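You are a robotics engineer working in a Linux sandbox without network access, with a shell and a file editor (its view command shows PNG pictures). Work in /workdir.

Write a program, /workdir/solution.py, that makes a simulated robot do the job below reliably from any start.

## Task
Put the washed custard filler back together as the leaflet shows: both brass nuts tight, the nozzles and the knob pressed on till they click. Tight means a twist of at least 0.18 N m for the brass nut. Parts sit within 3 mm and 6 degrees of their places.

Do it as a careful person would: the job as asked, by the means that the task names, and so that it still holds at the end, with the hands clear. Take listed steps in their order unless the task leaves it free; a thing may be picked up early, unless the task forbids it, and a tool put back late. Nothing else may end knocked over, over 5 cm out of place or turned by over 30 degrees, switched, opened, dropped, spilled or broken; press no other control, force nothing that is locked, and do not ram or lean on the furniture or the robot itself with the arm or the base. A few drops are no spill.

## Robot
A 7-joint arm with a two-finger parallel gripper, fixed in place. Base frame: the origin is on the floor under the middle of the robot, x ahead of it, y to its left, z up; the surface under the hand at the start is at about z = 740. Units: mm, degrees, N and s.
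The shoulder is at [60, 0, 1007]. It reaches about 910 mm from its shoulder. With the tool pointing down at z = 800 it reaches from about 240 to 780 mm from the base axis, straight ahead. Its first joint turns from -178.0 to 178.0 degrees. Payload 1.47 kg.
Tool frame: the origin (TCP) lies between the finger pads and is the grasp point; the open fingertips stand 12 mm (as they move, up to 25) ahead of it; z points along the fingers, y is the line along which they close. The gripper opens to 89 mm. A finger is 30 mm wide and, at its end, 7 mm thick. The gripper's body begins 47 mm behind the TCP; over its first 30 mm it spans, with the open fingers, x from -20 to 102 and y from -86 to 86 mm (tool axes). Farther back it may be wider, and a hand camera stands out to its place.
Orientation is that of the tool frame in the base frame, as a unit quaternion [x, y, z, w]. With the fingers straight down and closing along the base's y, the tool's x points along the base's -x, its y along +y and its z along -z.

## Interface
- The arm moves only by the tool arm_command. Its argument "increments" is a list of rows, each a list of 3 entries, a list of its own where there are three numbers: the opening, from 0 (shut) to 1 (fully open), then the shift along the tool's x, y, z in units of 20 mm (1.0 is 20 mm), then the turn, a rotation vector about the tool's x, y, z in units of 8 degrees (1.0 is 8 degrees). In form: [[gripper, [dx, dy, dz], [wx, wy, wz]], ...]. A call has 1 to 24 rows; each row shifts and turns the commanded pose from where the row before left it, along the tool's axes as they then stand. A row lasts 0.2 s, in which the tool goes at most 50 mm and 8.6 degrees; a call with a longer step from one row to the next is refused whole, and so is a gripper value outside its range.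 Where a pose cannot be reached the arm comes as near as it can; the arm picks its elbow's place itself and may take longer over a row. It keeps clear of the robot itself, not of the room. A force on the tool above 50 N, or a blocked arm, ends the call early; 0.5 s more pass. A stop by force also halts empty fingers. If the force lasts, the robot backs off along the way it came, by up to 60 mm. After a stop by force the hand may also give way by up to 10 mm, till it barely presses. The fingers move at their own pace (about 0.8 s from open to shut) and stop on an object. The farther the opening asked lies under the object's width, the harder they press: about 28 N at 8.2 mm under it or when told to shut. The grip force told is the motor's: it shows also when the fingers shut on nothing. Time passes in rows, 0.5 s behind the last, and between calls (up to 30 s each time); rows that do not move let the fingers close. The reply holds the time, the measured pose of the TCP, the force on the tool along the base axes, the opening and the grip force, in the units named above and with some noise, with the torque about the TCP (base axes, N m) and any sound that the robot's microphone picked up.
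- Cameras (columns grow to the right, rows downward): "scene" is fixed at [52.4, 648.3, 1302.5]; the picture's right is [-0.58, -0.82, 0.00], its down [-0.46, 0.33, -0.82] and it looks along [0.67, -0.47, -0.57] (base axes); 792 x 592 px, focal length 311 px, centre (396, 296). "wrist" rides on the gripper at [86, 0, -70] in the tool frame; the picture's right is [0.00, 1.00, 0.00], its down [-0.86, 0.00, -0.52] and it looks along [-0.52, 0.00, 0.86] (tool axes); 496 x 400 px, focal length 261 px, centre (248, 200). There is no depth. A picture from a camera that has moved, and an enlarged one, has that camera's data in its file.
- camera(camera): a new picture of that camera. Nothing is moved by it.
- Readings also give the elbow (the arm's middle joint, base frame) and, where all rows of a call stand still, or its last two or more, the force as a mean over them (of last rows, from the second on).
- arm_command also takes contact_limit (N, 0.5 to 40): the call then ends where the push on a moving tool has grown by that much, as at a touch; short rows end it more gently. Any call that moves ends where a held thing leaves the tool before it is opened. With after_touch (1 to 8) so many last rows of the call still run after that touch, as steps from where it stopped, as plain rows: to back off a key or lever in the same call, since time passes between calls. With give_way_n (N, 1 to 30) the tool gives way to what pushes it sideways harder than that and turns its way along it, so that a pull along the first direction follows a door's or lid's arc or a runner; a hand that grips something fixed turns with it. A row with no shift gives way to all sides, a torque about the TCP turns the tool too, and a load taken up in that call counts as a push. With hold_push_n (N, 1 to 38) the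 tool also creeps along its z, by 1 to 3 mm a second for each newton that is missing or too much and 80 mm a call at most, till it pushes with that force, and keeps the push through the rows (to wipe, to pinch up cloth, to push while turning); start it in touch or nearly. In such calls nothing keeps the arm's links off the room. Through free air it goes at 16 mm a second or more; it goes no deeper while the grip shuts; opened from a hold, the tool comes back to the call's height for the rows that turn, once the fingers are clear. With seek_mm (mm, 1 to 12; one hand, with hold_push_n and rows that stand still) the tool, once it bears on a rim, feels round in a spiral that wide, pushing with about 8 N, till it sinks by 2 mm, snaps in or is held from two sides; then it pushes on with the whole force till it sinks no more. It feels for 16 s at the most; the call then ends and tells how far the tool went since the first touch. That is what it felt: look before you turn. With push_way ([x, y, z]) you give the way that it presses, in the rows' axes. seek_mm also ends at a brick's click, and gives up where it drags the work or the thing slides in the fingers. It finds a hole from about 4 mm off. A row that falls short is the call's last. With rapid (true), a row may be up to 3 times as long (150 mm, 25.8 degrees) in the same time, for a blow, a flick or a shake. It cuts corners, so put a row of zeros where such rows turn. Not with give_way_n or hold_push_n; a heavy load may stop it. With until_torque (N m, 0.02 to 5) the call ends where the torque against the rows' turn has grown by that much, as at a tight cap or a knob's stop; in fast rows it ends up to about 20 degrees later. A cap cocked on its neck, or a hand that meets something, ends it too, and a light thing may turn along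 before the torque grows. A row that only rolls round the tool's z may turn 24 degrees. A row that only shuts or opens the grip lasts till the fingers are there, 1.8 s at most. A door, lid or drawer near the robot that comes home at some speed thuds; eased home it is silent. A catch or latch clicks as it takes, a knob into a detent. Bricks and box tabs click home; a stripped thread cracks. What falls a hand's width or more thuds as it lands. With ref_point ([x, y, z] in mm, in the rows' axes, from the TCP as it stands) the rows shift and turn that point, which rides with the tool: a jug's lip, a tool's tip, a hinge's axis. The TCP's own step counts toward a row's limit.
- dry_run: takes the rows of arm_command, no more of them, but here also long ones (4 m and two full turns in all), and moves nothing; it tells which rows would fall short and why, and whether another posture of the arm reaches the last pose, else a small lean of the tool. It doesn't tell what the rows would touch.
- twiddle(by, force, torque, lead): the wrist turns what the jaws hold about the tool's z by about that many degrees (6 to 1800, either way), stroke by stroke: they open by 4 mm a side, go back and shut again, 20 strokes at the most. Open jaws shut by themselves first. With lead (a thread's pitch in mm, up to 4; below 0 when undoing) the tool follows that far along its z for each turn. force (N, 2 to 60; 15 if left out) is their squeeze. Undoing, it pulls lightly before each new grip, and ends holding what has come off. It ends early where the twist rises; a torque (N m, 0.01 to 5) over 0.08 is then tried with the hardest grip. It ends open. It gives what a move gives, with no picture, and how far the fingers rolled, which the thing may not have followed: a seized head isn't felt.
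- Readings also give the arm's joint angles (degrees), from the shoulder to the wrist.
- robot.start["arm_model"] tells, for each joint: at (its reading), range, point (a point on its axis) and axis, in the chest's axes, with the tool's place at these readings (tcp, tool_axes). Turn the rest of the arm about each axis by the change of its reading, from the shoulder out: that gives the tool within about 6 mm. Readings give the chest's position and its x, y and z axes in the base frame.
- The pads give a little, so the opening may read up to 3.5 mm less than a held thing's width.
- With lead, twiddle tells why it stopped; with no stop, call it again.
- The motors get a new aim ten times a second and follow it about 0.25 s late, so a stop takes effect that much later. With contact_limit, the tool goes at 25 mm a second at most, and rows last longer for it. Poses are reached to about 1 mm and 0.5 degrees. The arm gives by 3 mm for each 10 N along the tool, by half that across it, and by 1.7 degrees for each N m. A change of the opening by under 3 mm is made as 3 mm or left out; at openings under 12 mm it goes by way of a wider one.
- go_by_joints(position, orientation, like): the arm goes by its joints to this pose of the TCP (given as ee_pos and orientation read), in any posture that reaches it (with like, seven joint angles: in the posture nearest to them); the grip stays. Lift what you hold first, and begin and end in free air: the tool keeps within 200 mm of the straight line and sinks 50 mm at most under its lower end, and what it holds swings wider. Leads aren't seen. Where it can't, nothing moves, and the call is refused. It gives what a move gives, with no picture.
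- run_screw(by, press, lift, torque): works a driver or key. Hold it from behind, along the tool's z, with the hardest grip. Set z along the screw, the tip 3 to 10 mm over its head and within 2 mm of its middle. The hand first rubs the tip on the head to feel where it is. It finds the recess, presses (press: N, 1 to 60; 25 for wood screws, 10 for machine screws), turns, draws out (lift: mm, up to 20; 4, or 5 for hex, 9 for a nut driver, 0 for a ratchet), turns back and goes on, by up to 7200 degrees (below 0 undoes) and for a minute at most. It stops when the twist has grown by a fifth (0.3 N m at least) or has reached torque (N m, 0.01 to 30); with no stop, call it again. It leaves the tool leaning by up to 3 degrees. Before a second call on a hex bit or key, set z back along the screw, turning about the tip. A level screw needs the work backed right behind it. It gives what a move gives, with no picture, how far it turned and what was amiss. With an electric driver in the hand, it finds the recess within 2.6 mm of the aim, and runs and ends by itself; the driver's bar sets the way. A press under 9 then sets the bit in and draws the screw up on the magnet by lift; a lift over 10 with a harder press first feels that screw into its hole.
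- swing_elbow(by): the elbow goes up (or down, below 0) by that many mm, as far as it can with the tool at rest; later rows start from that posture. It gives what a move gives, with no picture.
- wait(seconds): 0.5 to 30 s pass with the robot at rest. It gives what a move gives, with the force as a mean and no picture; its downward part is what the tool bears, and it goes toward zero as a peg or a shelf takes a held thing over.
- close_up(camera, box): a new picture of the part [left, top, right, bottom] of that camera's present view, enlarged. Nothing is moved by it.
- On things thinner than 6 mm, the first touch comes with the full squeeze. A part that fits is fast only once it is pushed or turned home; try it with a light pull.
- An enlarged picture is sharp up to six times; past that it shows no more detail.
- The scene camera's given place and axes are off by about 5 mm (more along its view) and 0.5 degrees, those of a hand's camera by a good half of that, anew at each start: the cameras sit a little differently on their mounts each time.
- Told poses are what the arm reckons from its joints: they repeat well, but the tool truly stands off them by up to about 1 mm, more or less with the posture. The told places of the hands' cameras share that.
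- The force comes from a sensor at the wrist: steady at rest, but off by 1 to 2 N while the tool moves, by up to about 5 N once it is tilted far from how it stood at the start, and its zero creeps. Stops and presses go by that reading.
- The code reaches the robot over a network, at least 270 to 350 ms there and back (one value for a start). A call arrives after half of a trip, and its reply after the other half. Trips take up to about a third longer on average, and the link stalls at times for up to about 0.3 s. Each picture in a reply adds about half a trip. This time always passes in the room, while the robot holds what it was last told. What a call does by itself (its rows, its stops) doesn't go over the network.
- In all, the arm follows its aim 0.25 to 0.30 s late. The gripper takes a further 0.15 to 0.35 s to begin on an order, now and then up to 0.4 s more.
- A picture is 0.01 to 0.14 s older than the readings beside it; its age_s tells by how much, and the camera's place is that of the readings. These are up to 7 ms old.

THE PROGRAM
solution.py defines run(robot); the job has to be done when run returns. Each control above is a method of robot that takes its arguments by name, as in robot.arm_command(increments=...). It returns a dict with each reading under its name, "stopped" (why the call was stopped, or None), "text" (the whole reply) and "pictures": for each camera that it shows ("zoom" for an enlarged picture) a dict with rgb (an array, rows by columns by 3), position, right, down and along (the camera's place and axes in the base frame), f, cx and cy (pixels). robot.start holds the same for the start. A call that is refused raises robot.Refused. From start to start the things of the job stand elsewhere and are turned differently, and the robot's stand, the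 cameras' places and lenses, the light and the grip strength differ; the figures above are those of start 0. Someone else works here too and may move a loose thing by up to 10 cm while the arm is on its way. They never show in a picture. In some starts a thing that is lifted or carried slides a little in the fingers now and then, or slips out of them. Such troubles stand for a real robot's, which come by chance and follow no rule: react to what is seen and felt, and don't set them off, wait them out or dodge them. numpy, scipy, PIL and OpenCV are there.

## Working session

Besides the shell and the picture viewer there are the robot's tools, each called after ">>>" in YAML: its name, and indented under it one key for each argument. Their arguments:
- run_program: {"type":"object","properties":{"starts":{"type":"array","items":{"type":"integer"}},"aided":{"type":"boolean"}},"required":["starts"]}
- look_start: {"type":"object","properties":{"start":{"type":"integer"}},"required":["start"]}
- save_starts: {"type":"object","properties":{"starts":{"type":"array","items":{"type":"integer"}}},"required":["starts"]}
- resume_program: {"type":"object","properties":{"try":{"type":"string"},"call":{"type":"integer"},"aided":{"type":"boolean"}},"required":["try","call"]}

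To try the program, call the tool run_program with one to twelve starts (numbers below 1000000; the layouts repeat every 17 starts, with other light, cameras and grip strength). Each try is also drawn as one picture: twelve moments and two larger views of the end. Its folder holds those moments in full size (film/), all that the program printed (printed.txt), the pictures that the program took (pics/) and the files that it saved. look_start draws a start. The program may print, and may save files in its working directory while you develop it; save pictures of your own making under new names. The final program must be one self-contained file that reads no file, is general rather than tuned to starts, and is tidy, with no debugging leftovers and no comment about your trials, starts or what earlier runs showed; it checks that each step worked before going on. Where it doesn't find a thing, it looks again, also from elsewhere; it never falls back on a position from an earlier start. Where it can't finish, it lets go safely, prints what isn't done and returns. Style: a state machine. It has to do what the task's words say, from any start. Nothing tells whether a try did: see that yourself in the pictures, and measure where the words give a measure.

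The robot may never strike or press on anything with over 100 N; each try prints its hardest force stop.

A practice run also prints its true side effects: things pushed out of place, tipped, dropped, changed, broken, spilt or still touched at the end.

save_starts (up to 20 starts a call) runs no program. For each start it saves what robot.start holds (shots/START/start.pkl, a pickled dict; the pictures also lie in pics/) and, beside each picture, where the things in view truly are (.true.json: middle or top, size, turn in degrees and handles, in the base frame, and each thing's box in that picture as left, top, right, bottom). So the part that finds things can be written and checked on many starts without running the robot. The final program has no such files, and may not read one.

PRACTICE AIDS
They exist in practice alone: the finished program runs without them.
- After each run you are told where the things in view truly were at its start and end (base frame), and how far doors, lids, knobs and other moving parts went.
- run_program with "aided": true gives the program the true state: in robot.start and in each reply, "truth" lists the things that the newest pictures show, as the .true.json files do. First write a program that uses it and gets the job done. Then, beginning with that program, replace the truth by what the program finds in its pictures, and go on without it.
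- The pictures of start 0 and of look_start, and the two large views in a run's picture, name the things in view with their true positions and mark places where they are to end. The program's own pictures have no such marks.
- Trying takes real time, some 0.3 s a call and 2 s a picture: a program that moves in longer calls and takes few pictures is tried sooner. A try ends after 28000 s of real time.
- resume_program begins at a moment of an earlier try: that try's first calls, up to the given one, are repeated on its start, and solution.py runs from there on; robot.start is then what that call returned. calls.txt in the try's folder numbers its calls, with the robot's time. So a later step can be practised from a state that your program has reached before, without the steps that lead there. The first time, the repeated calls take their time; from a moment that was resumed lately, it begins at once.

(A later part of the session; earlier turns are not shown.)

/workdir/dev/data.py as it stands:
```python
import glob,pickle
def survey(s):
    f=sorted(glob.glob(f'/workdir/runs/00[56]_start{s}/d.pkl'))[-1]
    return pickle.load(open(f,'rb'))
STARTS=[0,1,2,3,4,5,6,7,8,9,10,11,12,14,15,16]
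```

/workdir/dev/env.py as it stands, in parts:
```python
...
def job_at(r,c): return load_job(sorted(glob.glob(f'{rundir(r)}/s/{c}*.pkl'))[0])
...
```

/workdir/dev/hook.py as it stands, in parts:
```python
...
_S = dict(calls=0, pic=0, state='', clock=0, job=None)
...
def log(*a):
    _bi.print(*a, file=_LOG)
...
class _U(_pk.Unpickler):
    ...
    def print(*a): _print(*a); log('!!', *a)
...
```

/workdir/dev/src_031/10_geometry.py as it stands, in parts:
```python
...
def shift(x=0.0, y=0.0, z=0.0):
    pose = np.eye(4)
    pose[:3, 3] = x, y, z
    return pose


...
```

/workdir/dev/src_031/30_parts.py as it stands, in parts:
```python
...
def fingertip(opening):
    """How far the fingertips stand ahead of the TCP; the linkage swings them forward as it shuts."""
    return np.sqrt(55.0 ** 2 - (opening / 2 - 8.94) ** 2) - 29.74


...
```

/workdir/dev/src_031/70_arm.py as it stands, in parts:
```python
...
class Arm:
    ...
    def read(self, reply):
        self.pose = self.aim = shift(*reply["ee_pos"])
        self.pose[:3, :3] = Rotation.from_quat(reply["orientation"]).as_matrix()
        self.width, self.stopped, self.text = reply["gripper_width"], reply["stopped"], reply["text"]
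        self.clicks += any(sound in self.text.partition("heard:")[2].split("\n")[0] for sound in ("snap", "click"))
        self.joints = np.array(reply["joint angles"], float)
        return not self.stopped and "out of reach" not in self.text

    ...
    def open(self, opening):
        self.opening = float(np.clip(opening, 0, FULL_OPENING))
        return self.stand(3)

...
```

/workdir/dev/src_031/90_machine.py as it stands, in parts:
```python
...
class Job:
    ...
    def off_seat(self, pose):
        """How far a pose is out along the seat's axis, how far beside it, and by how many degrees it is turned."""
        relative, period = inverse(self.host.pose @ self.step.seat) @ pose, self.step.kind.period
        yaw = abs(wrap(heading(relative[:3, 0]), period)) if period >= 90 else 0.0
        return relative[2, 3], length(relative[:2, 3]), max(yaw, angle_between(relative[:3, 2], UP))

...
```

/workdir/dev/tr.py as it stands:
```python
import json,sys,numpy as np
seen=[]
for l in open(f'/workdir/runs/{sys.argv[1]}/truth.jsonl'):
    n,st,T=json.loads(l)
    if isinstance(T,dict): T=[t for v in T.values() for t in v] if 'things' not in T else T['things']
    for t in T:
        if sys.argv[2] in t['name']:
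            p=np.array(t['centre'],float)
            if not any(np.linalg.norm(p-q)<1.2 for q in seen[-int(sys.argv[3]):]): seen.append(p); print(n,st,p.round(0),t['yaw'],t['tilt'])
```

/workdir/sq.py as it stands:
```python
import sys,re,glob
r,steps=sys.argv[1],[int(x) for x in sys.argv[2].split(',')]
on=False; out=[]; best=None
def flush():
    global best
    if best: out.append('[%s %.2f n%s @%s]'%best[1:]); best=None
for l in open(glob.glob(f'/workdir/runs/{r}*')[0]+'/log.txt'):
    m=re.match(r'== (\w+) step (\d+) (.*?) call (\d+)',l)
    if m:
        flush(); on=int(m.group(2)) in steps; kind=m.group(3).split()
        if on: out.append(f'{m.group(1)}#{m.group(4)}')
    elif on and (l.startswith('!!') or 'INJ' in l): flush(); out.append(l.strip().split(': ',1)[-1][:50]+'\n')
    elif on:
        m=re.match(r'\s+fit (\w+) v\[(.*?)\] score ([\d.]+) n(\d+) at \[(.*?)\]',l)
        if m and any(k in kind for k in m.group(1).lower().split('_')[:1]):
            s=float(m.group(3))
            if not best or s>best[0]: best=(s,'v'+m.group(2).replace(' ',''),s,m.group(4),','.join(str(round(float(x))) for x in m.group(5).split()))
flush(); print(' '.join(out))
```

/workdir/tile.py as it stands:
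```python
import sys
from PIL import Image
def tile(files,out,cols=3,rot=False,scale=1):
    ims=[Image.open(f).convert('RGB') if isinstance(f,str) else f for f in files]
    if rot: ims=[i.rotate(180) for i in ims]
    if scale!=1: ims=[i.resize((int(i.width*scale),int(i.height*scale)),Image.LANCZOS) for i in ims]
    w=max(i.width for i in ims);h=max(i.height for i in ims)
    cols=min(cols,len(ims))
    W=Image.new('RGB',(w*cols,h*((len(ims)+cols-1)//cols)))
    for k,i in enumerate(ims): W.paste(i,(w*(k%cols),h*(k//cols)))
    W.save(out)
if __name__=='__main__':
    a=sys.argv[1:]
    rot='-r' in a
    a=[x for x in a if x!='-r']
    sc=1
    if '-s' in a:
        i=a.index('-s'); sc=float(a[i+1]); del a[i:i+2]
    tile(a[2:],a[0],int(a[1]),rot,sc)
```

```bash
cd /workdir && cat src/60_world.py && cat /tmp/t3.py && cat ed.py && cat dev/inject3.py
```

```text
# ---------------------------------------------------------------- what is known of the room

LYING = (8, 8, 0.25, 0.2, 0.2, 8)
LEANING = (8, 8, 6, 8, 8, 8)
SETTLED = (0.7, 0.7, 0.3, 0.1, 0.1, 0.3)
FIRM_HOLD = (1, 0.5, 0.3, 0.5, 0.7, 1)
LOOSE_HOLD = (3, 0.7, 3, 1, 5, 3)


class Thing:
    def __init__(self, kind, pose, score=0.0):
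        self.kind, self.pose, self.score = kind, pose, score
        self.mounted = False

    @property
    def body(self):
        return self.kind.shape, self.pose

    @property
    def skin(self):
        return carry(self.pose, self.kind.shape.skin)

    @property
    def middle(self):
        return carry(self.pose, self.kind.shape.middle)


def gap(body, others, enough=30.0):
    """The least distance between a body and some others, if it is less than `enough`."""
    shape, pose = body
    for other, other_pose in others:
        into_other = inverse(other_pose) @ pose
        for a, b, relative in ((shape, other, into_other), (other, shape, inverse(into_other))):
            middle = carry(relative, a.middle)
            if length(middle - np.clip(middle, b.low, b.high)) > a.radius + max(enough, 0):
                break
            points = carry(relative, a.skin)
            points = points[length(points - np.clip(points, b.low, b.high)) <= max(enough, 0)]
            if len(points):
                enough = min(enough, b.distance(points).min())
    return enough


def nearest_views(views, point, count=2):
    return sorted(views, key=lambda v: length(v.eye - point) + 500 * (not v.sees(point[None])[0]))[:count]


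def face_spigots(views, pose):
    """The housing's pose or its half turn: whichever has the spigots where something stands out."""
    def contrast(pose):
        points = carry(pose, [[(x + dx, y, 14) for x in (-30, 30) for y in (-34, -37, -40)] for dx in (-12, 0, 12)])
        tones = [sample(view.tone, view.project(points))[:, view.sees(points[1])] for view in views]
        return sum(np.minimum(length(t[1] - t[0]), length(t[1] - t[2])).sum() for t in tones)
    return max(pose, pose @ turn(z=180), key=contrast)


def face_bore(view, pose):
    """The knob's pose or its overturned one, by whether the end that faces the camera is dark in the middle."""
    facing, averted = sorted((pose, KNOB.overturned(pose)), key=lambda p: length(p[:3, 3] - view.eye))
    if angle_between(facing[:3, 3] - view.eye, facing[:3, 2]) > 72:
        return pose
    rings = carry(facing, [with_z(arc(radius), 0) for radius in (1.5, 9)])
    middle, around = np.median(sample(view.rgb, view.project(rings))[..., 0], axis=1)
    return facing if middle < 0.5 * around else averted


def sighting(views, kind, fit, score):
    """A thing found by a search and a fit. Steel mirrors the table, and is given a head start for that."""
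    pose = face_spigots(views, fit.pose) if kind is HOUSING else fit.pose
    return Thing(kind, pose, score + fit.score + 0.25 * (kind.colour == "steel"))


def likeliest(things, least):
    return max((thing for thing in things if thing.score > least), key=lambda thing: thing.score, default=None)


def best_fit(*fits):
    """The first of the fits, unless a later one is clearly better."""
    best = fits[0]
    for fit in fits[1:]:
        best = fit if fit.score > best.score + 0.05 * (best is fits[0]) else best
    return best


def find_table(views):
    """The table top's rough pose, with its y away from the robot."""
    pose = Mosaic(views, shift(SHOULDER[0]), (1100, 1100), 8).search(TABLE_TOP, border=380)[0][1]
    return pose if pose[:3, 1] @ pose[:3, 3] > 0 else pose @ turn(z=180)


class World:
    def __init__(self, views):
        self.table = Fit(views, TABLE_TOP.shape, find_table(views), (8, 8, 0.1, 0.01, 0.01, 1), reach=14).pose
        hits = Mosaic(views, self.table, (500, 275)).search(LEAFLET, border=40, yaws=range(-6, 7))
        self.leaflet = LEAFLET_BOARD, hits[0][1]
        self.things, self.supports, self.losses, self.floor = [], [], {}, TABLE
        self.random = np.random.default_rng(0)

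    def all(self, kind):
        return [thing for thing in self.things if thing.kind is kind]

    def add(self, thing):
        self.things += [thing] if thing else []

    def missing(self, kinds):
        return [kind for kind in kinds for _ in range(kind.count - len(self.all(kind)))]

    def bodies(self, *but):
        return [thing.body for thing in self.things if thing not in but]

    def obstacles(self, *but):
        return [self.leaflet, (WALL, self.table), *self.bodies(*but)]

    def neighbours(self, thing):
        """The other loose parts, with the nearest first."""
        others = [other for other in self.things if other.kind in PARTS and not other.mounted and other is not thing]
        return sorted(others, key=lambda other: gap(other.body, [thing.body], 100))

    def inset(self, point):
        """How far a point is from the table's edge."""
        return (TABLE_TOP.shape.high - np.abs(carry(inverse(self.table), point)))[:2].min()

    def tall(self):
        return [self.leaflet] + [t.body for t in self.things if t.kind in (BASE, HOPPER)]

    def move(self, thing, pose):
        """Set a thing's pose; what is mounted on the base goes along with it."""
        for rider in self.things:
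            if rider.mounted and thing.kind is BASE:
                rider.pose = pose @ inverse(thing.pose) @ rider.pose
        thing.pose = pose

    def mosaic(self, views):
        return Mosaic(views, self.table, (560, 335), blockers=self.tall())

    def spot(self, mosaic, kind):
        """The best match for a kind of thing where no known thing lies, if it is a good one."""
        taken = self.obstacles() + self.supports * (kind not in PLATES)
        border, reach = (86, 14) if kind is HOPPER else (45, 6)
        hits = mosaic.search(kind, self.floor + 12 * (kind in PLATES), taken, border)
        found = []
        for score, pose in hits:
            if score > hits[0][0] - 0.12 and gap((kind.shape, pose), taken) > -8:
                views = nearest_views(mosaic.views, carry(pose, kind.shape.middle))
                spreads = [LYING] + [LEANING] * (kind in PLATES)
                fit = best_fit(*[Fit(views, kind.shape, pose, spread, reach, self.tall()) for spread in spreads])
                found.append(sighting(views, kind, fit, score))
        return likeliest(found, 0.87)

    def settled(self, kind, pose, height, tilt):
        """The pose laid level on the table, if it is within this height and tilt of that."""
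        level = shift(*carry(pose, kind.shape.middle)[:2], self.floor) @ kind.levelled(pose)
        near = bottom(kind.shape, pose) < self.floor + height and angle_between(level[2, :3], pose[2, :3]) < tilt
        return level if near or kind is BASE else pose

    def room(self, shape, others):
        """Points at which the middle of a thing could come to rest: on the table or on other things."""
        axes = [np.arange(low, high, 5 + shape.radius / 10) for low, high in ((-500, 500), (-275, 275), (2, 290))]
        points = carry(self.table, np.stack(np.meshgrid(*axes), axis=-1).reshape(-1, 3))
        distance = points[:, 2] - self.floor
        for other, pose in others + self.supports:
            local = carry(inverse(pose), points)
            near = np.all((local > other.low - shape.radius) & (local < other.high + shape.radius), axis=1)
            distance[near] = np.minimum(distance[near], other.distance(local[near]))
        points = points[(distance > 0) & (distance < 8 + 0.75 * shape.radius)]
        return points[LEAFLET_BOARD.distance(carry(inverse(self.leaflet[1]), points)) > 0]

    def may_rest(self, body, firm):
        """Whether a body is borne by something, and is sunk neither into the table nor into a `firm` body."""
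        height = bottom(*body) - self.floor
        return min(height, gap(body, firm)) > -6 and min(height, gap(body, self.obstacles() + self.supports)) < 8

    def hunt(self, views, kind):
        """Matches for a kind of thing that may lie anywhere and anyhow; good ones score about 2 or more."""
        shape, found = kind.shape, []
        things = [thing for thing in self.things if kind is not BASE or not (thing.kind is BASE or thing.mounted)]
        others = [thing.body for thing in things]
        firm = [thing.body for thing in things if thing.mounted or thing.kind is BASE
                or Fit(views, *thing.body, SETTLED, 3, self.bodies(thing)).score > 0.45]
        swarm = Swarm(views, kind, self.floor, [self.leaflet, *others], self.random)
        hits = swarm.search(self.room(shape, others))
        if kind is WEAR_PLATE:
            hits += find_by_holes(views, self.tall())
        for score, pose in hits:
            pose = kind.face_up(pose)
            guesses = [(self.settled(kind, pose, 12, 100), LYING)] + [(pose, LEANING)] * (kind is not BASE)
            fits = [Fit(views, shape, guess, spread, 5, others) for guess, spread in guesses]
            fit = likeliest([f for f in fits if f.visible > 0.36 and self.may_rest((shape, f.pose), firm)], 0.25)
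            if fit:
                found.append(sighting(views, kind, fit, 2 * score + 0.35 * self.expected(kind, fit.pose)))
        return [thing for thing in found if not swarm.taken(thing.middle)]

    def expected(self, kind, pose):
        """How near (0 to 1) a pose is to where the hand last lost such a part."""
        return ramp(length((pose - self.losses[kind])[:2, 3]), 150, 50) if kind in self.losses else 0.0

    def refresh(self, views, but):
        """Look anew for the loose parts that are no longer where these views should show them."""
        for thing in self.neighbours(but):
            fit = Fit(views, *thing.body, LEANING, 5, self.bodies(thing))
            if fit.visible > 0.4 and fit.score < 0.3:
                self.things.remove(thing)
                self.add(likeliest(self.hunt(views, thing.kind), 1.7) or thing)

    def lodged(self, views, kind, seat):
        """A guess for a part that has fallen onto its seat and hardly shows there; the wear plate may not at all."""
        fits = [Fit(views, kind.shape, seat @ pose, LEANING, 5, self.bodies()) for pose in LODGINGS.get(kind, ())]
        fit = likeliest(fits, 0.42)
        return Thing(kind, fit.pose) if fit else Thing(kind, seat) if kind is WEAR_PLATE else None

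    def comb(self, views, kind):
        return [thing for pair in zip(views, views[1:]) for thing in self.hunt(pair, kind)]

    def vacancies(self, thing):
        """Places on the table where a thing might be set down: where it is, and the roomiest ones near by."""
        x, y = np.meshgrid(np.arange(-440, 441, 20), np.arange(-220, 221, 20))
        places = carry(self.table, np.stack([x, y, 0 * x], axis=-1))[..., :2]
        bodies = self.obstacles(thing) + self.supports
        clutter = cKDTree(np.vstack([carry(pose, shape.skin)[:, :2] for shape, pose in bodies]))
        outline = spaced(carry(thing.kind.levelled(thing.pose), thing.kind.shape.skin), 40)
        rooms = [clutter.query(places[..., None, :] + carry(turn(z=yaw), outline)[:, :2])[0].min(axis=-1)
                 for yaw in range(0, 360, 30)]
        merit = np.minimum(np.percentile(rooms, 80, axis=0), 45) - 0.03 * length(places - thing.middle[:2])
        merit -= 100 * (np.abs(length(places - SHOULDER[:2]) - 500) > 170)
        inward = unit((SHOULDER - thing.middle)[:2])
        near = [thing.middle[:2] + step * inward for step in (0, 40, 80)] * (bottom(*thing.body) < self.floor + 10)
        return [np.append(place, self.floor) for place in (*near, *places[peaks(merit, 6, 3)])]

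__name__='x'; exec(open('/workdir/dev/env.py').read()); _S['state']='sweep'
part=int(sys.argv[1]); cases=[]
for f in sorted(glob.glob('runs/0[23]*/log.txt')):
    if int(f[5:8])<27: continue
    for l in open(f):
        if l.startswith('== search step 1 '): cases.append((f[5:-8],int(l.split('call ')[1].split()[0])))
for r,c in cases[part::2]:
    job=job_at(r,f'{c}_search'); W=job.world; W.losses=getattr(W,'losses',{})
    if not job.at_seat(job.thing): continue
    ns=sorted(n for n in (int(p.split('/')[-1][:-4]) for p in glob.glob(rundir(r)+'/v/*')) if n>c)[:2]
    V=[load_view(rundir(r),n) for n in ns]; W.things.remove(job.thing); seat=job.host.pose@job.step.seat
    H=sorted(W.hunt(V,TRAY),key=lambda t:-t.score); f=lambda p:np.round(job.off_seat(p)).astype(int).tolist()
    s=Fit(V,TRAY.shape,seat,LEANING,5,W.bodies())
    print(r,c,'seat %.2f'%s.score,f(s.pose),'|',' '.join('%.2f/%.2f%s'%(t.score,Fit(V,*t.body,SETTLED,1,W.bodies()).score,f(t.pose)) for t in H[:4]))
def sub(f,a,b,n=1):
    import glob
    p=glob.glob(f'/workdir/src/{f}*')[0] if f[0].isdigit() else '/workdir/'+f
    s=open(p).read()
    assert s.count(a)>=1, ('missing',f,a[:80])
    assert n==0 or s.count(a)==n, ('count',s.count(a),f,a[:80])
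    open(p,'w').write(s.replace(a,b))
def between(f,a,b,new):
    import glob
    p=glob.glob(f'/workdir/src/{f}*')[0] if f[0].isdigit() else '/workdir/'+f
    s=open(p).read(); i=s.index(a); j=s.index(b,i+1) if b else len(s)
    open(p,'w').write(s[:i]+new+s[j:])
import os,re
N=int(re.findall(r'\d+',os.getcwd())[-1]); rng=np.random.default_rng(N+7); mode={}; _follow,_rows,_insert=Arm.follow,Arm.rows,Job.insert; K=[None]
def how():
    n=len(job.steps)
    if n not in mode: mode[n]=rng.choice(['none','route','seat'],p=[0.45,0.3,0.25])
    return mode[n]
def rows(self,poses):
    r=_rows(self,poses)
    if K[0] is not None:
        for x in r[K[0]:]: x[0]=min(1,(job.grip.opening+4)/FULL_OPENING)
    return r
def follow(self,poses,**o):
    if _S['state']=='carry' and how()=='route' and rows_needed(poses[-1],job.tool_for(job.step.lead_in+18))<0.1:
        mode[len(job.steps)]='done'
        near=[i for i,p in enumerate(poses) if length((p-poses[-1])[:2,3])<170]; k=max(0,int(rng.choice(near))-1); a=max(0,k-6)
        if not _follow(self,poses[:a],**o): return False
        K[0]=k-a; _follow(self,poses[a:k+4],**o); K[0]=None
        log('INJECTED route drop',job.thing.kind.name,k,len(poses),'from seat',round(length((poses[k]-poses[-1])[:2,3])))
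        self.open(job.grip.opening+4); self.open(0); self.stopped='injected route drop'
        return False
    return _follow(self,poses,**o)
def insert(self):
    if how()=='seat':
        mode[len(job.steps)]='done'; arm=self.arm
        arm.line(shift(*rng.normal(0,1.2,2),0)@self.tool_for(self.step.lead_in+rng.uniform(4,18)),5)
        log('INJECTED seat drop',job.thing.kind.name)
        arm.open(self.grip.opening+4); arm.open(0); raise Setback('injected seat drop')
    return _insert(self)
Arm.follow,Arm.rows,Job.insert=follow,rows,insert
_give=Job.give_up
def give_up(self):
    _give(self)
    if self.step.kind in (KNOB,TRAY,ROTOR,NUT,NOZZLE,FOLLOWER):
        self.steps.pop(0); self.begin_step(); return self.choose
Job.give_up=give_up
_adv=Job.advance; T0=_time.time()
def advance(self,state):
    return None if _time.time()-T0>3900 else _adv(self,state)
Job.advance=advance
```

```bash
cd /workdir && cat src/30_parts.py && ls runs 2>/dev/null | tail -30; ls
```

```text
# ---------------------------------------------------------------- the hand

def fingertip(opening):
    """How far the fingertips stand ahead of the TCP; the linkage swings them forward as it shuts."""
    return np.sqrt(55.0 ** 2 - (opening / 2 - 8.94) ** 2) - 29.74


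def rod(radius, z0, z1, chamfer=0.0):
    top = [(radius, z1 - chamfer), (radius - chamfer, z1)] if chamfer else [(radius, z1)]
    return [(0, z0), (radius, z0), *top, (0, z1)]


def pebble(radius, z0, z1, fillet):
    return np.vstack([[(0, z0)], arc(fillet, radius - fillet, z0 + fillet, -90, 0, 5),
                      arc(fillet, radius - fillet, z1 - fillet, 0, 90, 5), [(0, z1)]])


def block(x0, x1, y0, y1, z0, z1, spacing=8.0):
    return Prism(rectangle(x0, x1, y0, y1), z0, z1, spacing=spacing)


def side_view(outline, half_width):
    """A prism from an outline in the y-z plane."""
    return Moved(Prism(outline, -half_width, half_width, spacing=8), turn(z=90) @ turn(x=90))


FINGER = Shape(block(-15, 15, 0, 7, -22, 0, 4), block(-16, 16, 0, 13, -45, -12, 5),
               side_view([(0, -45), (5, -53), (24, -68), (33, -61), (18, -40)], 17))
KNUCKLE = Shape(side_view([(-6, -6), (44, 4), (51, 13), (41, 45), (30, 45)], 9))
PALM = Shape(block(-20, 20, -46, 46, -80, -47), block(-29, 29, -52, 52, -115, -80),
             block(-38, 38, -48, 48, -150, -115), block(-60, -30, -20, 20, -150, -92),
             block(72, 114, -17, 17, -100, -62), block(38, 72, -10, 10, -140, -95),
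             Turned(rod(48, -220, -150), spacing=12), Turned(rod(55, -300, -220), spacing=12))
WRIST = Shape(Turned(pebble(62, -58, 58, 45), spacing=12))


def fingers(tool, opening):
    return [(FINGER, tool @ turn(z=side) @ shift(0, opening / 2, fingertip(opening))) for side in (0, 180)]


def knuckles(tool, opening):
    angle = 40.2 - np.degrees(np.arcsin((opening / 2 - 8.94) / 55))
    return [(KNUCKLE, tool @ turn(z=side) @ shift(0, 35, -91) @ turn(x=angle)) for side in (0, 180)]


class Grip:
    """A way to hold a part: `tool` is the tool's pose in the part's frame, `hold` the part's in the tool's once shut.

    The pads pinch at the origin of `frame`, closing along its y, and reach `depth` mm past it along its z.
    The hand may `lean` in the pads' plane, or `cant` out of it if the part rolls round to meet them.
    Unless it `carries`, the grip only serves to shift a part on the table."""

    def __init__(self, frame, width, depth, lean=0.0, cant=0.0, cost=0.0, gape=14.0, carries=True):
        past = (depth - 15 * abs(np.sin(np.radians(lean)))) / np.cos(np.radians(lean))
        offset = turn(y=lean) @ shift(z=past - fingertip(width))
        self.tool, self.hold = frame @ turn(x=cant) @ offset, inverse(frame @ offset)
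        self.frame, self.carries, self.lift, self.least_room = frame, carries, 40.0 if carries else 6.0, 0.8
        self.width, self.opening, self.cost = width, width + gape, cost + abs(lean) / 20 + abs(cant) / 4

    def pivoted(self, rotation):
        """A turn about the place of the pinch, in the part's frame."""
        return self.frame @ rotation @ inverse(self.frame)

    def shut(self, hold):
        """This grip with the part at a given pose in the fingers."""
        grip = copy.copy(self)
        grip.tool, grip.hold, grip.least_room = inverse(hold), hold, -1.0
        return grip


def grips(height, width, depth, yaws, leans=(0,), radius=0.0, **options):
    """Grips from above, at `radius` from the part's axis, with the camera on either side."""
    return [Grip(turn(z=yaw) @ shift(0, radius, height) @ turn(z=side) @ turn(x=180), width, depth, lean, **options)
            for yaw in yaws for side in ((0, 180) if radius else (0,)) for lean in leans]


def side_grips(height, width, depth, spins, leans=(0,), rolls=(0, 180), **options):
    """Grips on a part that lies on its side; at a roll of 90 the pads close along its axis."""
    return [Grip(turn(z=spin) @ shift(z=height) @ turn(y=90) @ turn(z=roll), width, depth, lean, **options)
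            for spin in spins for roll in rolls for lean in leans]


def end_grips(height):
    """Makeshift grips across the ends of a short part that has rolled against something."""
    return side_grips(height / 2, height, -1, ALL_ROUND, rolls=(90, 270), cost=5, gape=10, carries=False)


def edge_grips(radius, thickness, yaws, slides=(0,)):
    """Makeshift grips across the thickness of a flat part whose edge stands up."""
    return [Grip(turn(z=yaw) @ shift(radius, slide, thickness / 2) @ turn(y=-90) @ turn(z=roll), thickness, 6,
                 cant=cant, cost=4 + abs(slide) / 20, gape=10 + abs(cant) / 2.5, carries=False)
            for yaw in yaws for slide in slides for roll in (90, 270) for cant in (0, 20, -20, 35, -35)]


def slant_grips(width, thickness):
    """Makeshift grips across the width of a plate that has one long edge on the table."""
    return [Grip(turn(z=yaw) @ shift(slide, 0, thickness / 2) @ turn(x=180 + slant),
                 width * cos + thickness * abs(sin), (width * abs(sin) + thickness * cos) / 2 - short,
                 cost=3 + short + abs(slide) / 20, gape=10, carries=False)
            for slant in range(-40, 41, 2) for cos, sin in [turn(z=slant)[:2, 0]]
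            for yaw in (0, 180) for slide in (0, -30, 30) for short in (1, thickness / 2)]


# ---------------------------------------------------------------- the things on the table

class Kind:
    """A sort of thing: its shape and colour, the poses in which it can lie, and how it may be held.

    It looks the same after every `period` degrees about its z (0: it is round).
    If it is `two_sided`, it also looks the same upside down, at least from afar."""

    def __init__(self, name, shape, colour, period, holds=(), makeshifts=(), rests=(np.eye(4),), count=1,
                 two_sided=False, stand_off=25.0):
        self.name, self.shape, self.colour, self.period, self.stand_off = name, shape, colour, period, stand_off
        self.grips, self.makeshifts, self.count, self.two_sided = list(holds), list(makeshifts), count, two_sided
        self.rests = [grounded(shape, rest) for rest in rests]
        self.spins = [turn(z=angle) for angle in np.arange(0, 360, period or 15)]
        self.ups = np.array([(rest @ spin)[2, :3] for rest in rests for spin in self.spins])

    def yaws(self, pose, step):
        """The turns about the vertical that make the thing look different from how it lies."""
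        return np.arange(0, (self.period or 1) if abs(pose[2, 2]) > 0.99 else 360, step)

    def overturned(self, pose):
        return pose @ about(self.shape.middle, turn(y=180))

    def face_up(self, pose):
        return self.overturned(pose) if self.two_sided and pose[2, 2] < -0.3 else pose

    def levelled(self, pose):
        """The way of lying on the table that is nearest to a pose, at the origin."""
        return grounded(self.shape, pose @ swing(self.ups[np.argmax(self.ups @ pose[2, :3])], pose[2, :3]))

    def pinches(self):
        """Makeshift grips for a tumbled part: from all round each line of closing, also with the pads' corners."""
        lines = {grip.frame.tobytes(): grip for grip in self.grips}.values()
        slides = (0, -0.5 * self.shape.radius, 0.5 * self.shape.radius) if self.period >= 180 else (0,)
        return [Grip(line.frame @ shift(slide) @ turn(y=pitch) @ shift(aside), line.width, depth,
                     cost=6 - depth / 2 + abs(slide) / 20 + abs(aside) / 9, gape=10, carries=False)
                for line in lines for slide in slides for pitch in ALL_ROUND
                for aside, depth in ((0, 7), (0, 2.5), (9, 4.5), (-9, 4.5))] + self.makeshifts


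def bottom(shape, pose):
    return float(carry(pose, shape.edges[:, 0])[:, 2].min())


def grounded(shape, pose):
    """The pose shifted so that the body stands on the origin."""
    return shift(*-carry(pose, shape.middle)[:2], -bottom(shape, pose)) @ pose


def pump_plate(thickness, *holes):
    return Prism(rectangle(-73, 73, -29, 29, 8), 0, thickness, [arc(4.6, 58), arc(4.6, -58), *holes])


def pump_chamber(radius):
    waist = np.degrees(np.arccos(17 / radius))
    return np.vstack([arc(radius, 17, 0, waist - 180, 180 - waist, 40)[:-1],
                      arc(radius, -17, 0, waist, 360 - waist, 40)[:-1]])


def lobes():
    return arc(1, steps=120) * (16 + 4.5 * np.cos(4 * np.radians(np.arange(0, 360, 3))))[:, None]


ALL_ROUND = range(0, 360, 15)
FLATS = range(0, 360, 45)
LEANS = (0, 12, -12, 22, -22, 32, -32, 42, -42)

TABLE_TOP = Kind("table", Shape(Turned(rod(2, 0, 1), core=(498, 273), spacing=8)), "wood", 180)
LEAFLET = Kind("leaflet", Shape(block(-212, 212, -6, 6, 0, 8, 4)), "light", 180)
LEAFLET_BOARD = Shape(side_view([(-12, 0), (190, 0), (190, 280), (150, 280)], 215))
WALL = Shape(block(-600, 600, 275, 335, 0, 800, 200))
SUPPORT = Shape(block(-90, 90, -55, 55, -15, 5))
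STAND = Kind("hopper stand", Shape(Turned([(0, 0), (40, 0), (40, 5), (22, 5), (22, 19), (18, 19), (18, 5), (0, 5)])),
             "grey", 0)
BASE = Kind("filler base", Shape(
    Turned(pebble(3, 5, 80, 3), (0, 30), (82, 62), 3), block(-72, 28, 50, 86, 78, 80.1, 1.5),
    Turned(rod(4, 80, 138, 1), (-58, 0)), Turned(rod(4, 80, 138, 1), (58, 0)), Turned(rod(3, 80, 91, 0.6), (55, 68)),
    Prism(arc(6.2, -17, 0, 45, 405, 4), 80, 106), Prism(arc(6.2, 17, 0, steps=4), 80, 106),
    Prism(rectangle(-61.6, 61.6, -104.6, -35), 11, 17, [rectangle(-56.2, 56.2, -101.1, -42.8)], 4),
    block(-61, 61, -104, -35, 5, 11, 30), block(-40, 40, 0, 60, 0, 5, 30)), "light", 360)

KNOB = Kind("dose knob", Shape(Turned([(0, 11), (3.2, 11), (3.2, 0), *pebble(15, 0, 18, 1.2)[1:]], spacing=1)),
            "red", 0, grips(10, 30, 7, ALL_ROUND, LEANS[:5]), end_grips(18), two_sided=True)
TRAY = Kind("drip tray", Shape(Turned(np.vstack([[(0, 0)], arc(2.5, 4.5, 2.5, -90, 0, 5), arc(1, 6, 19, 0, 180, 9),
                                                 arc(2, 3, 4.4, 0, -90, 5), [(0, 2.4)]]), core=(48, 21))), "dark", 180,
            grips(14, 3, 6, (0, 180), LEANS[:3], radius=26.5, gape=17)
            + grips(10, 56, 3, (0, 180), cost=6, gape=10, carries=False),
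            edge_grips(24, 20, (90, 270), (0, -30, 30)), two_sided=True)
WEAR_PLATE = Kind("wear plate", Shape(pump_plate(6, arc(7, 17), arc(7, -17))), "light", 180,
                  grips(3, 58, 3.5, (0, 180)) + grips(3, 58, 2, (0, 180), LEANS[:3], cost=1),
                  slant_grips(58, 6) + edge_grips(22, 6, (90, 270), (0, -40, 40)), two_sided=True)
ROTOR = Kind("lobe rotor", Shape(Prism(lobes(), 0, 22, [rectangle(-5, 5, -5, 5)], 1.2)), "light", 90,
             grips(14, 32, 8, (45, 135, 225, 315), LEANS[:5]), end_grips(22), count=2, two_sided=True)
HOUSING = Kind("pump housing", Shape(pump_plate(24, pump_chamber(22.2)), *[
    Moved(Turned(rod(5, 0, 13, 1), spacing=1), shift(x, -29, 12) @ turn(x=90)) for x in (-30, 30)]), "blue", 360,
    grips(14, 58, 9, (0, 180), LEANS[:5]), edge_grips(20, 24, (90, 270), (0, -40, 40)), two_sided=True)
GASKET = Kind("pump gasket", Shape(pump_plate(4, pump_chamber(22.2))), "red", 180,
              grips(2, 58, 4, (0, 180)) + grips(2, 58, 1.2, (0, 180), LEANS[:3], cost=1),
              slant_grips(58, 4) + edge_grips(22, 4, (90, 270), (0, -40, 40)), two_sided=True)
COVER = Kind("pump cover", Shape(pump_plate(8, arc(12)),
                                 Turned([(17, 7), (22, 7), (22, 24), (18.5, 24), (17, 22.5)])), "dark", 180,
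             grips(16, 44, 6.5, ALL_ROUND, LEANS[:5]) + grips(4, 58, 3, (0, 180), cost=6, carries=False),
             edge_grips(22, 8, (90, 270), (-42, 42)))
NUT = Kind("brass nut", Shape(Prism(arc(12.9, steps=12), 0, 14, [arc(4.7, steps=12)], 1)), "brass", 30,
           grips(8, 25, 5.5, range(15, 360, 30), LEANS[:5]), end_grips(14), count=2, two_sided=True)
NOZZLE = Kind("filling nozzle", Shape(Prism(arc(9.55, 0, 0, 22.5, 382.5, 8), 0, 17.7, [arc(5.4, steps=16)], 1.2),
                                      Turned([(0, 17.7), (8.8, 17.7), (4, 28.5), (2.9, 72), (0, 72)], spacing=1.2)),
              "light", 45,
              side_grips(18, 17.6, 6.5, FLATS, (0, 5, -5, 15, -15))
              + [grip for cant, depth in ((12, 4.5), (-12, 4.5), (18, 2.6), (-18, 2.6))
                 for grip in side_grips(18, 17.6, depth, FLATS, (5, -5), cant=cant, gape=10)]
              + side_grips(48, 7.5, 5, FLATS, (5, -5), cost=5, gape=10, carries=False)
              + side_grips(36, 72, 1.2, FLATS, rolls=(90, 270), cost=6, gape=10, carries=False),
              rests=[turn(x=96)], count=2)
HOPPER = Kind("hopper", Shape(Turned([(13, 0), (16, 0), (16, 20), (52, 50), (52, 120), (49, 120), (49, 51.5),
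                                      (13, 21.5)])), "steel", 0,
              grips(108, 6.5, 12, ALL_ROUND, LEANS, radius=48.7, gape=20)
              + side_grips(2, 32, 9, ALL_ROUND, cost=6, carries=False),
              rests=[np.eye(4), turn(x=90)], stand_off=46)
FOLLOWER = Kind("follower plate", Shape(Turned([(0, 0), (47.5, 0), (47.5, 5), (4.6, 5), (4.6, 43), (0, 43)]),
                                        Turned(pebble(11, 42, 58, 2))), "blue", 0,
                grips(50, 22, 12, ALL_ROUND, LEANS), edge_grips(41, 5, ALL_ROUND))
LID = Kind("hopper lid", Shape(Turned([(0, 0), (47.5, 0), (47.5, 6), (54, 6), (54, 10), (7, 10), (7, 19), (0, 19)]),
                               Turned(pebble(13, 18, 34, 3))), "dark", 0,
           grips(26, 26, 11, ALL_ROUND, LEANS), edge_grips(44, 10, ALL_ROUND))
PLATES = (WEAR_PLATE, GASKET, COVER)
PARTS = (HOUSING, GASKET, FOLLOWER, WEAR_PLATE, LID, COVER, TRAY, KNOB, HOPPER, ROTOR, NUT, NOZZLE)


class Step:
    """A part's seat in the frame of the thing that takes it.

    The part meets that thing `lead_in` mm before it is home. It slides on until `firm` mm are left,
    for which it is pressed, screwed or, where the fingertips land first, let go."""

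    def __init__(self, kind, host, seat, lead_in, firm=0):
        self.kind, self.host, self.seat, self.lead_in, self.firm = kind, host, seat, lead_in, firm


STEPS = (
    Step(KNOB, BASE, shift(55, 68, 80.5), 10, 1),
    Step(TRAY, BASE, shift(0, -72, 11), 6),
    Step(WEAR_PLATE, BASE, shift(z=80), 58, 1),
    Step(ROTOR, BASE, shift(-17, 0, 86), 20),
    Step(ROTOR, BASE, shift(17, 0, 86) @ turn(z=45), 20),
    Step(HOUSING, BASE, shift(z=86), 52),
    Step(GASKET, BASE, shift(z=110), 28, 2),
    Step(COVER, BASE, shift(z=114), 24),
    Step(NUT, BASE, shift(-58, 0, 122), 16, 7),
    Step(NUT, BASE, shift(58, 0, 122), 16, 7),
    Step(NOZZLE, HOUSING, shift(-30, -29, 12) @ turn(x=90), 13, 5),
    Step(NOZZLE, HOUSING, shift(30, -29, 12) @ turn(x=90), 13, 5),
    Step(HOPPER, COVER, shift(z=8), 16),
    Step(FOLLOWER, HOPPER, shift(z=50.5), 70),
    Step(LID, HOPPER, shift(z=114), 6),
)

# How a part may lodge if it slips over its seat: a thin plate on edge at the studs, the follower aslant in the hopper.
LODGINGS = {kind: [shift(x, y) @ grounded(kind.shape, turn(x=roll))
                   for x in range(-48, 49, 8) for y in (-13, -8, 8, 13) for roll in (78, 90, 102)]
            for kind in (WEAR_PLATE, GASKET)}
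LODGINGS[FOLLOWER] = [shift(z=length(tilt) / 3) @ turn(*tilt) for tilt in lattice(40, 8)]


030_start142
030_start143
030_start145
030_start146
030_start147
030_start149
031_start200
031_start201
031_start202
031_start203
031_start204
031_start205
031_start206
031_start207
032_start208
032_start209
032_start210
032_start211
032_start212
032_start213
032_start214
032_start215
033_start144
033_start148
033_start150
033_start151
033_start152
033_start153
033_start155
033_start156
build.py
dev
ed.py
lg.py
pics
runs
shots
show.py
solution.py
sq.py
src
st.py
start0
stats.py
tile.py
```

```bash
cd /workdir && export OMP_NUM_THREADS=1; python3 sq.py 033_start150 1 | cut -c1-220 | head -90; python3 dev/tr.py 033_start150 "drip tray" 1 | head -30
```

```text
choose#75 approach#75 [v78 0.82 n237 @374,-188,750] pick#79 [v80 0.83 n178 @375,-188,750] lift#82 [v84 0.81 n150 @374,-187,790] carry#84 align#86 [v87 0.77 n166 @420,58,783] insert#89 INJECTED seat drop drip tray
 injected seat drop
 recover#92 search#95 [v98,101 0.78 n370 @422,58,760] choose#101 approach#101 [v104 0.82 n234 @418,61,772] pick#105 [v106 0.77 n279 @418,61,772] the fingers missed it
 recover#108 search#111 [v114,117 0.80 n295 @421,58,756] choose#117 approach#117 [v120 0.61 n164 @420,61,749] pick#121 [v122 0.65 n179 @422,64,756] choose#122 approach#122 [v125 0.80 n175 @420,65,763] pick#126 [v127 0.75
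1 sweep [ 375. -188.  750.] -5.0 0
83 lift [ 375. -187.  790.] -5.0 0
86 carry [422.  59. 785.] 87.0 1
89 align [422.  58. 772.] 87.0 1
90 insert [422.  60. 776.] 87.0 1
91 insert [421.  60. 764.] 88.0 3
92 insert [423.  60. 764.] 87.0 3
94 recover [422.  58. 764.] 88.0 3
108 pick [420.  58. 765.] 87.0 8
110 recover [421.  58. 761.] 87.0 0
129 pick [420.  58. 763.] 87.0 4
130 lift [418.  58. 803.] 87.0 3
134 carry [422.  43. 783.] 88.0 2
136 align [421.  43. 782.] 88.0 2
137 align [423.  44. 771.] 87.0 1
138 insert [423.  44. 767.] 87.0 1
140 insert [420.  44. 766.] 87.0 5
142 rub_in [420.  44. 764.] 87.0 4
144 rub_in [422.  45. 764.] 87.0 4
```

```bash
cd /workdir && export OMP_NUM_THREADS=1; (timeout 400 python3 /tmp/t3.py 0 > /tmp/o0 2>&1 & timeout 400 python3 /tmp/t3.py 1 > /tmp/o1 2>&1; wait); cat /tmp/o0 /tmp/o1 | cut -c1-220 | head -40; cat dev/env.py | head -80
```

```text
029_start89 136 seat 0.45 [3, 3, 11] | 2.36/0.80[-6, 14, 8] 2.23/0.79[-6, 14, 8] 2.22/0.72[-1, 12, 6] 2.21/0.62[-2, 15, 12]
030_start140 121 seat 0.63 [2, 2, 13] | 1.99/0.68[-6, 5, 19] 1.96/0.66[-3, 2, 19] 1.92/0.66[-2, 2, 19] 1.79/0.61[-10, 4, 1]
030_start143 99 seat 0.77 [-1, 0, 1] | 1.93/0.60[-4, 4, 22] 1.91/0.62[1, 10, 21] 1.91/0.78[-1, 1, 3] 1.71/0.69[-9, 7, 1]
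033_start144 134 seat 0.42 [8, 2, 10] | 2.80/0.67[3, 67, 27] 2.71/0.70[3, 67, 27] 2.67/0.68[1, 67, 27] 2.66/0.70[3, 67, 27]
033_start148 104 seat 0.71 [-3, 0, 4] | 2.30/0.73[-11, 6, 0] 2.28/0.62[-3, 1, 15] 2.27/0.73[1, 11, 24] 2.25/0.70[-11, 3, 0]
033_start150 95 seat 0.71 [-1, 2, 1] | 2.44/0.77[0, 2, 4] 2.38/0.69[-4, 4, 17] 2.22/0.59[-2, 3, 10] 2.20/0.60[4, 1, 8]
029_start86 117 seat 0.63 [4, 1, 6] | 2.09/0.65[3, 8, 10] 2.05/0.63[3, 8, 10] 2.04/0.57[3, 9, 12] 1.96/0.71[-1, 10, 21]
029_start92 170 seat 0.60 [5, 3, 3] | 2.35/0.68[-10, 77, 3] 2.22/0.73[-13, 77, 3] 2.16/0.68[-10, 77, 3] 2.08/0.74[-12, 78, 6]
029_start95 94 seat 0.37 [5, 5, 12] | 2.22/0.69[-12, 96, 5] 2.22/0.60[-12, 96, 5] 2.06/0.64[-11, 96, 6] 2.04/0.64[-11, 96, 6]
030_start141 153 seat 0.38 [8, 1, 10] | 2.56/0.46[2, 22, 9] 2.31/0.44[2, 21, 9] 2.25/0.57[-11, 22, 5] 2.11/0.65[-2, 20, 14]
030_start143 108 seat 0.77 [-1, 1, 2] | 2.02/0.72[-3, 3, 16] 1.97/0.63[0, 1, 3] 1.93/0.70[-3, 3, 17] 1.80/0.59[-9, 4, 1]
033_start148 95 seat 0.81 [-4, 0, 3] | 2.33/0.73[1, 11, 25] 2.30/0.71[-11, 3, 0] 2.30/0.74[1, 11, 25] 2.28/0.71[-11, 3, 0]
033_start150 111 seat 0.76 [-3, 1, 1] | 2.29/0.63[-11, 4, 0] 2.24/0.63[-11, 4, 0] 2.18/0.67[-4, 2, 6] 2.15/0.70[-3, 1, 3]
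import glob,pickle,json,sys,time
sys.path.insert(0,'/workdir')
for f in sorted(glob.glob('/workdir/src/*.py')): exec(compile(open(f).read(),f,'exec'))
DEV={}
exec(compile(open('/workdir/dev/hook.py').read(),'hook','exec'))
from PIL import Image
from tile import tile
np.set_printoptions(precision=2,suppress=True,linewidth=200)
exec(open('/workdir/dev/data.py').read())
def mkview(d,corr=np.eye(4)): return View(d,corr,fingers(d['pose'],d['w']) if 'pose' in d else ())
def draw(view,shape,pose,sc=2,others=(),gamma=0.7,im=None):
    if im is None: im=cv2.resize((255*(view.rgb/255)**gamma).astype('u1'),None,fx=sc,fy=sc,interpolation=cv2.INTER_CUBIC)
    else: im=np.array(im)
    t=Trace(view,shape,pose,others)
    if len(t.edges):
        t.scan(pose,1); g,w=t.match(pose,0.4)
        for p,k in zip(t.pixels,w): cv2.circle(im,tuple(np.round(((p+.5)*sc-.5)*16).astype(int).tolist()),14,(0,255,0) if k>0.4 else (255,0,255),-1,cv2.LINE_AA,4)
    return Image.fromarray(im)
def rundir(r): return sorted(glob.glob(f'/workdir/runs/{r}*'))[0]
def job_at(r,c): return load_job(sorted(glob.glob(f'{rundir(r)}/s/{c}*.pkl'))[0])
def world_of(s):
    d=_U(open(f'/workdir/dev/w/{s}.pkl','rb')).load(); W=World.__new__(World)
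    W.table,W.leaflet,W.floor=d['table'],(LEAFLET_BOARD,d['leaflet']),TABLE
    W.losses={}; W.random=np.random.default_rng(0); W.things=[Thing(*t) for t in d['things']]; W.supports=[(SUPPORT,t.pose) for t in W.things if t.kind in PLATES]
    return W
def birdseye(views,W,h=752,cell=1.25,half=(560,300)):
    x,y=np.meshgrid(np.arange(-half[0],half[0],cell),np.arange(half[1],-half[1],-cell)); P=carry(W.table,np.stack([x,y,0*x],-1)); P[...,2]=h
    tot=0;ws=1e-9
    for v in views:
        px=v.project(P); w=(sample(v.open_area(),px)>0.99)*((v.eye[2]-h)/length(P-v.eye))**60+0.
        tot=tot+w[...,None]*sample(v.rgb,px); ws=ws+w
    ws=ws-1e-9+1e-300
    im=(255*(tot/ws[...,None]/255)**0.7).astype('u1').copy()
    for t in W.things:
        p=carry(inverse(W.table)@t.pose,t.kind.shape.skin); c=np.stack([(p[:,0]+half[0])/cell,(half[1]-p[:,1])/cell],1)
        cv2.polylines(im,[cv2.convexHull(c.astype(np.int32))],True,(0,255,0),1)
    r=carry(inverse(W.table),SHOULDER); cv2.putText(im,f'robot {r[0]:.0f} {r[1]:.0f}',(5,15),0,0.5,(255,255,0))
    return Image.fromarray(im)
```

```bash
cd /workdir && export OMP_NUM_THREADS=1; cat > /tmp/t5.py <<'EOF'
__name__='x'; exec(open('/workdir/dev/env.py').read()); _S['state']='sweep'
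out=[]
for f in sorted(glob.glob('runs/0[23]*/log.txt')):
    if int(f[5:8])<26: continue
    L=open(f).read().split('\n'); S=[l for l in L if l.startswith('== ') and ' step 1 ' in l]
    for a,b in zip(S,S[1:]):
        if a.startswith('== rub_in'):
            c=int(b.split('call ')[1].split()[0]); st=b.split()[1]
            try: job=job_at(f[5:-8],f'{c}_{st}')
            except Exception as e: print(f,e); continue
            arm=job.arm; h=job.off_seat(arm.pose@shift(z=fingertip(arm.width)))[0]-8
            out.append((round(h,1),f[5:-8],st,job.setbacks))
for o in sorted(out): print(o,end='; ')
EOF
timeout 300 python3 /tmp/t5.py | cut -c1-5000; echo; sed -n 138,148p runs/033_start150/calls.txt | cut -c1-300; cat dev/hook.py | head -70
```

```text
(np.float64(-1.2), '028_start91', 'release', 1); (np.float64(-1.1), '028_start74', 'release', 0); (np.float64(-0.3), '028_start93', 'release', 0); (np.float64(-0.2), '033_start144', 'release', 1); (np.float64(-0.1), '027_start74', 'release', 1); (np.float64(0.4), '027_start79', 'release', 1); (np.float64(0.5), '027_start68', 'release', 1); (np.float64(0.6), '026_start53', 'release', 0); (np.float64(0.6), '028_start88', 'release', 1); (np.float64(0.7), '029_start96', 'release', 0); (np.float64(0.7), '033_start148', 'release', 2); (np.float64(0.8), '027_start30', 'release', 0); (np.float64(1.0), '027_start72', 'release', 0); (np.float64(1.0), '030_start147', 'release', 0); (np.float64(1.1), '026_start52', 'release', 0); (np.float64(1.1), '027_start76', 'release', 0); (np.float64(1.6), '026_start56', 'release', 0); (np.float64(1.6), '027_start73', 'release', 0); (np.float64(1.6), '029_start86', 'release', 1); (np.float64(1.6), '030_start145', 'release', 0); (np.float64(1.7), '030_start142', 'release', 0); (np.float64(1.9),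 '030_start143', 'release', 2); (np.float64(1.9), '033_start151', 'release', 1); (np.float64(2.0), '026_start51', 'release', 0); (np.float64(2.0), '027_start64', 'release', 0); (np.float64(2.0), '028_start90', 'release', 1); (np.float64(2.1), '027_start75', 'release', 0); (np.float64(2.1), '028_start85', 'release', 1); (np.float64(2.1), '028_start87', 'release', 0); (np.float64(2.1), '030_start149', 'release', 0); (np.float64(2.2), '026_start54', 'release', 0); (np.float64(2.2), '026_start61', 'release', 0); (np.float64(2.2), '033_start156', 'release', 0); (np.float64(2.3), '029_start94', 'release', 0); (np.float64(2.3), '033_start155', 'release', 0); (np.float64(2.5), '028_start30', 'release', 0); (np.float64(2.5), '029_start92', 'release', 2); (np.float64(2.6), '030_start146', 'release', 0); (np.float64(2.7), '026_start64', 'release', 0); (np.float64(3.0), '029_start97', 'release', 0); (np.float64(3.1), '029_start99', 'release', 0); (np.float64(3.2), '026_start65', 'release', 0); (np.float64(3.2), '033_start153', 'release', 0); (np.float64(3.3), '029_start95', 'release', 2); (np.float64(3.3), '030_start141', 'release', 1); (np.float64(3.4), '033_start152', 'release', 2); (np.float64(3.7), '030_start140', 'release', 2); (np.float64(4.1), '029_start89', 'release', 1); (np.float64(6.4), '033_start150', 'release', 2); 

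138 276.1 s arm_command
139 277.4 s arm_command
140 294.9 s arm_command
141 296.4 s arm_command
142 298.4 s arm_command
143 300.4 s arm_command
144 305.9 s arm_command
145 307.0 s arm_command
146 308.5 s arm_command
147 310.2 s arm_command
148 310.6 s close_up


# ================================================================ DEV HOOKS (not part of the final program)
import pickle as _pk, os as _os, time as _time, sys as _sys, re as _re, traceback as _tb, io as _io
from PIL import Image as _Im
np.set_printoptions(precision=2, suppress=True, linewidth=200)
cv2.setNumThreads(1)
_LOG = open('log.txt', 'w', buffering=1) if DEV.get('live') else None
_S = dict(calls=0, pic=0, state='', clock=0, job=None)
import builtins as _bi
def log(*a):
    _bi.print(*a, file=_LOG)
def pstr(P):
    return f"{P[:3,3]} {rotvec(P)}"
class _Spy:
    def __init__(s, r): s._r = r; s.start = r.start; s.Refused = r.Refused
    def __getattr__(s, name):
        f = getattr(s._r, name)
        def g(**kw):
            r = f(**kw); _S['calls'] += 1
            opts = {k: (np.round(v, 2).tolist()) for k, v in kw.items() if k not in ('increments', 'camera', 'box')}
            if 'clock' in r:
                _S['clock'] = r['clock']
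                known = ('clock', 'ee_pos', 'orientation', 'contact_force', 'mean force', 'torque', 'gripper_width', 'grasp_force', 'joint angles', 'elbow', 'chest', 'joints allow')
                extra = ' | '.join(l for l in r['text'].splitlines() if l.strip() and not l.startswith(known))
                log(f"   #{_S['calls']} t{r['clock']} {name}[{len(kw.get('increments', []))}] {opts or ''} p{r['ee_pos']} F{r.get('mean force', r['contact_force'])} T{r['torque']} w{r['gripper_width']} g{r['grasp_force']} J7 {','.join(str(round(x)) for x in r['joint angles'] + r['elbow'])} :: {extra}")
            elif name == 'dry_run':
                if 'fall short' in r['text'] or _S['calls'] < 5: log('   dry', r['text'])
            if r.get('truth') and _LOG:
                import json; open('truth.jsonl', 'a').write(json.dumps([_S['calls'], _S['state'], r['truth']], default=str) + '\n')
            return r
        return g
_look = Arm.look
def _look2(self, *a, **k):
    v = _look(self, *a, **k); v.n = _S['calls']
    _os.makedirs('v', exist_ok=True)
    _pk.dump(dict(rgb=v.rgb.astype('u1'), position=v.told[:3, 3], right=v.told[:3, 0], down=v.told[:3, 1], along=v.told[:3, 2], f=v.focal, cx=v.centre[0] + .5, cy=v.centre[1] + .5, pose=self.pose, w=self.width, corr=self.correction), open(f'v/{v.n}.pkl', 'wb'))
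    return v
_KINDS = {k: v for k, v in list(globals().items()) if isinstance(v, Kind)}
_fit = Fit.__init__
_FITS = []
def _fit2(self, views, shape, guess, *a, **k):
    _fit(self, views, shape, guess, *a, **k)
    if _S['state'] in ('sweep', 'take_stock') or shape is TABLE_TOP.shape: return
    name = ([n for n, v in _KINDS.items() if v.shape is shape] + ['?'])[0]
    n = [getattr(v, 'n', -1) for v in views]
    log(f"      fit {name} v{n} score {self.score:.2f} n{sum(len(t.edges) for t in self.traces)} at {carry(self.pose, shape.middle)} moved {carry(self.pose, shape.middle) - carry(guess, shape.middle)} {rotvec(self.pose @ inverse(guess))}")
    for t in self.traces:
        _FITS.append(dict(n=getattr(t.view, 'n', -1), name=name, state=_S['state'], pose=self.pose, guess=guess, score=self.score, px=t.view.project(carry(self.pose, t.edges[:, 0])).astype('f4'), w=t.match(self.pose, 0.4)[1].astype('f2')))
_GLOBAL = {}
for _k, _v in list(globals().items()):
    if isinstance(_v, Shape): _GLOBAL[_k] = _v
    if isinstance(_v, Kind): _GLOBAL[_k] = _v; _GLOBAL[_k + '.shape'] = _v.shape
for _i, _v in enumerate(STEPS): _GLOBAL[f'step{_i}'] = _v
_IDS = {id(v): k for k, v in _GLOBAL.items()}
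class _P(_pk.Pickler):
    def persistent_id(s, o):
        if isinstance(o, _Spy): return 'robot'
        if isinstance(o, View) and hasattr(o, 'n'): return ('view', getattr(o, 'dir', _os.getcwd()), o.n, o.pose.tolist())
        return _IDS.get(id(o))
def load_view(d, n):
    p = _pk.load(open(f'{d}/v/{n}.pkl', 'rb')); v = View(p, p['corr'], fingers(p['pose'], p['w'])); v.n, v.dir, v.tool = n, d, p['pose']
    return v
class _U(_pk.Unpickler):
    robot = None
    def persistent_load(s, k):
        if k == 'robot': return s.robot
        if isinstance(k, tuple):
            v = load_view(k[1], k[2]); v.pose = np.array(k[3]); return v
        return _GLOBAL[k]
```

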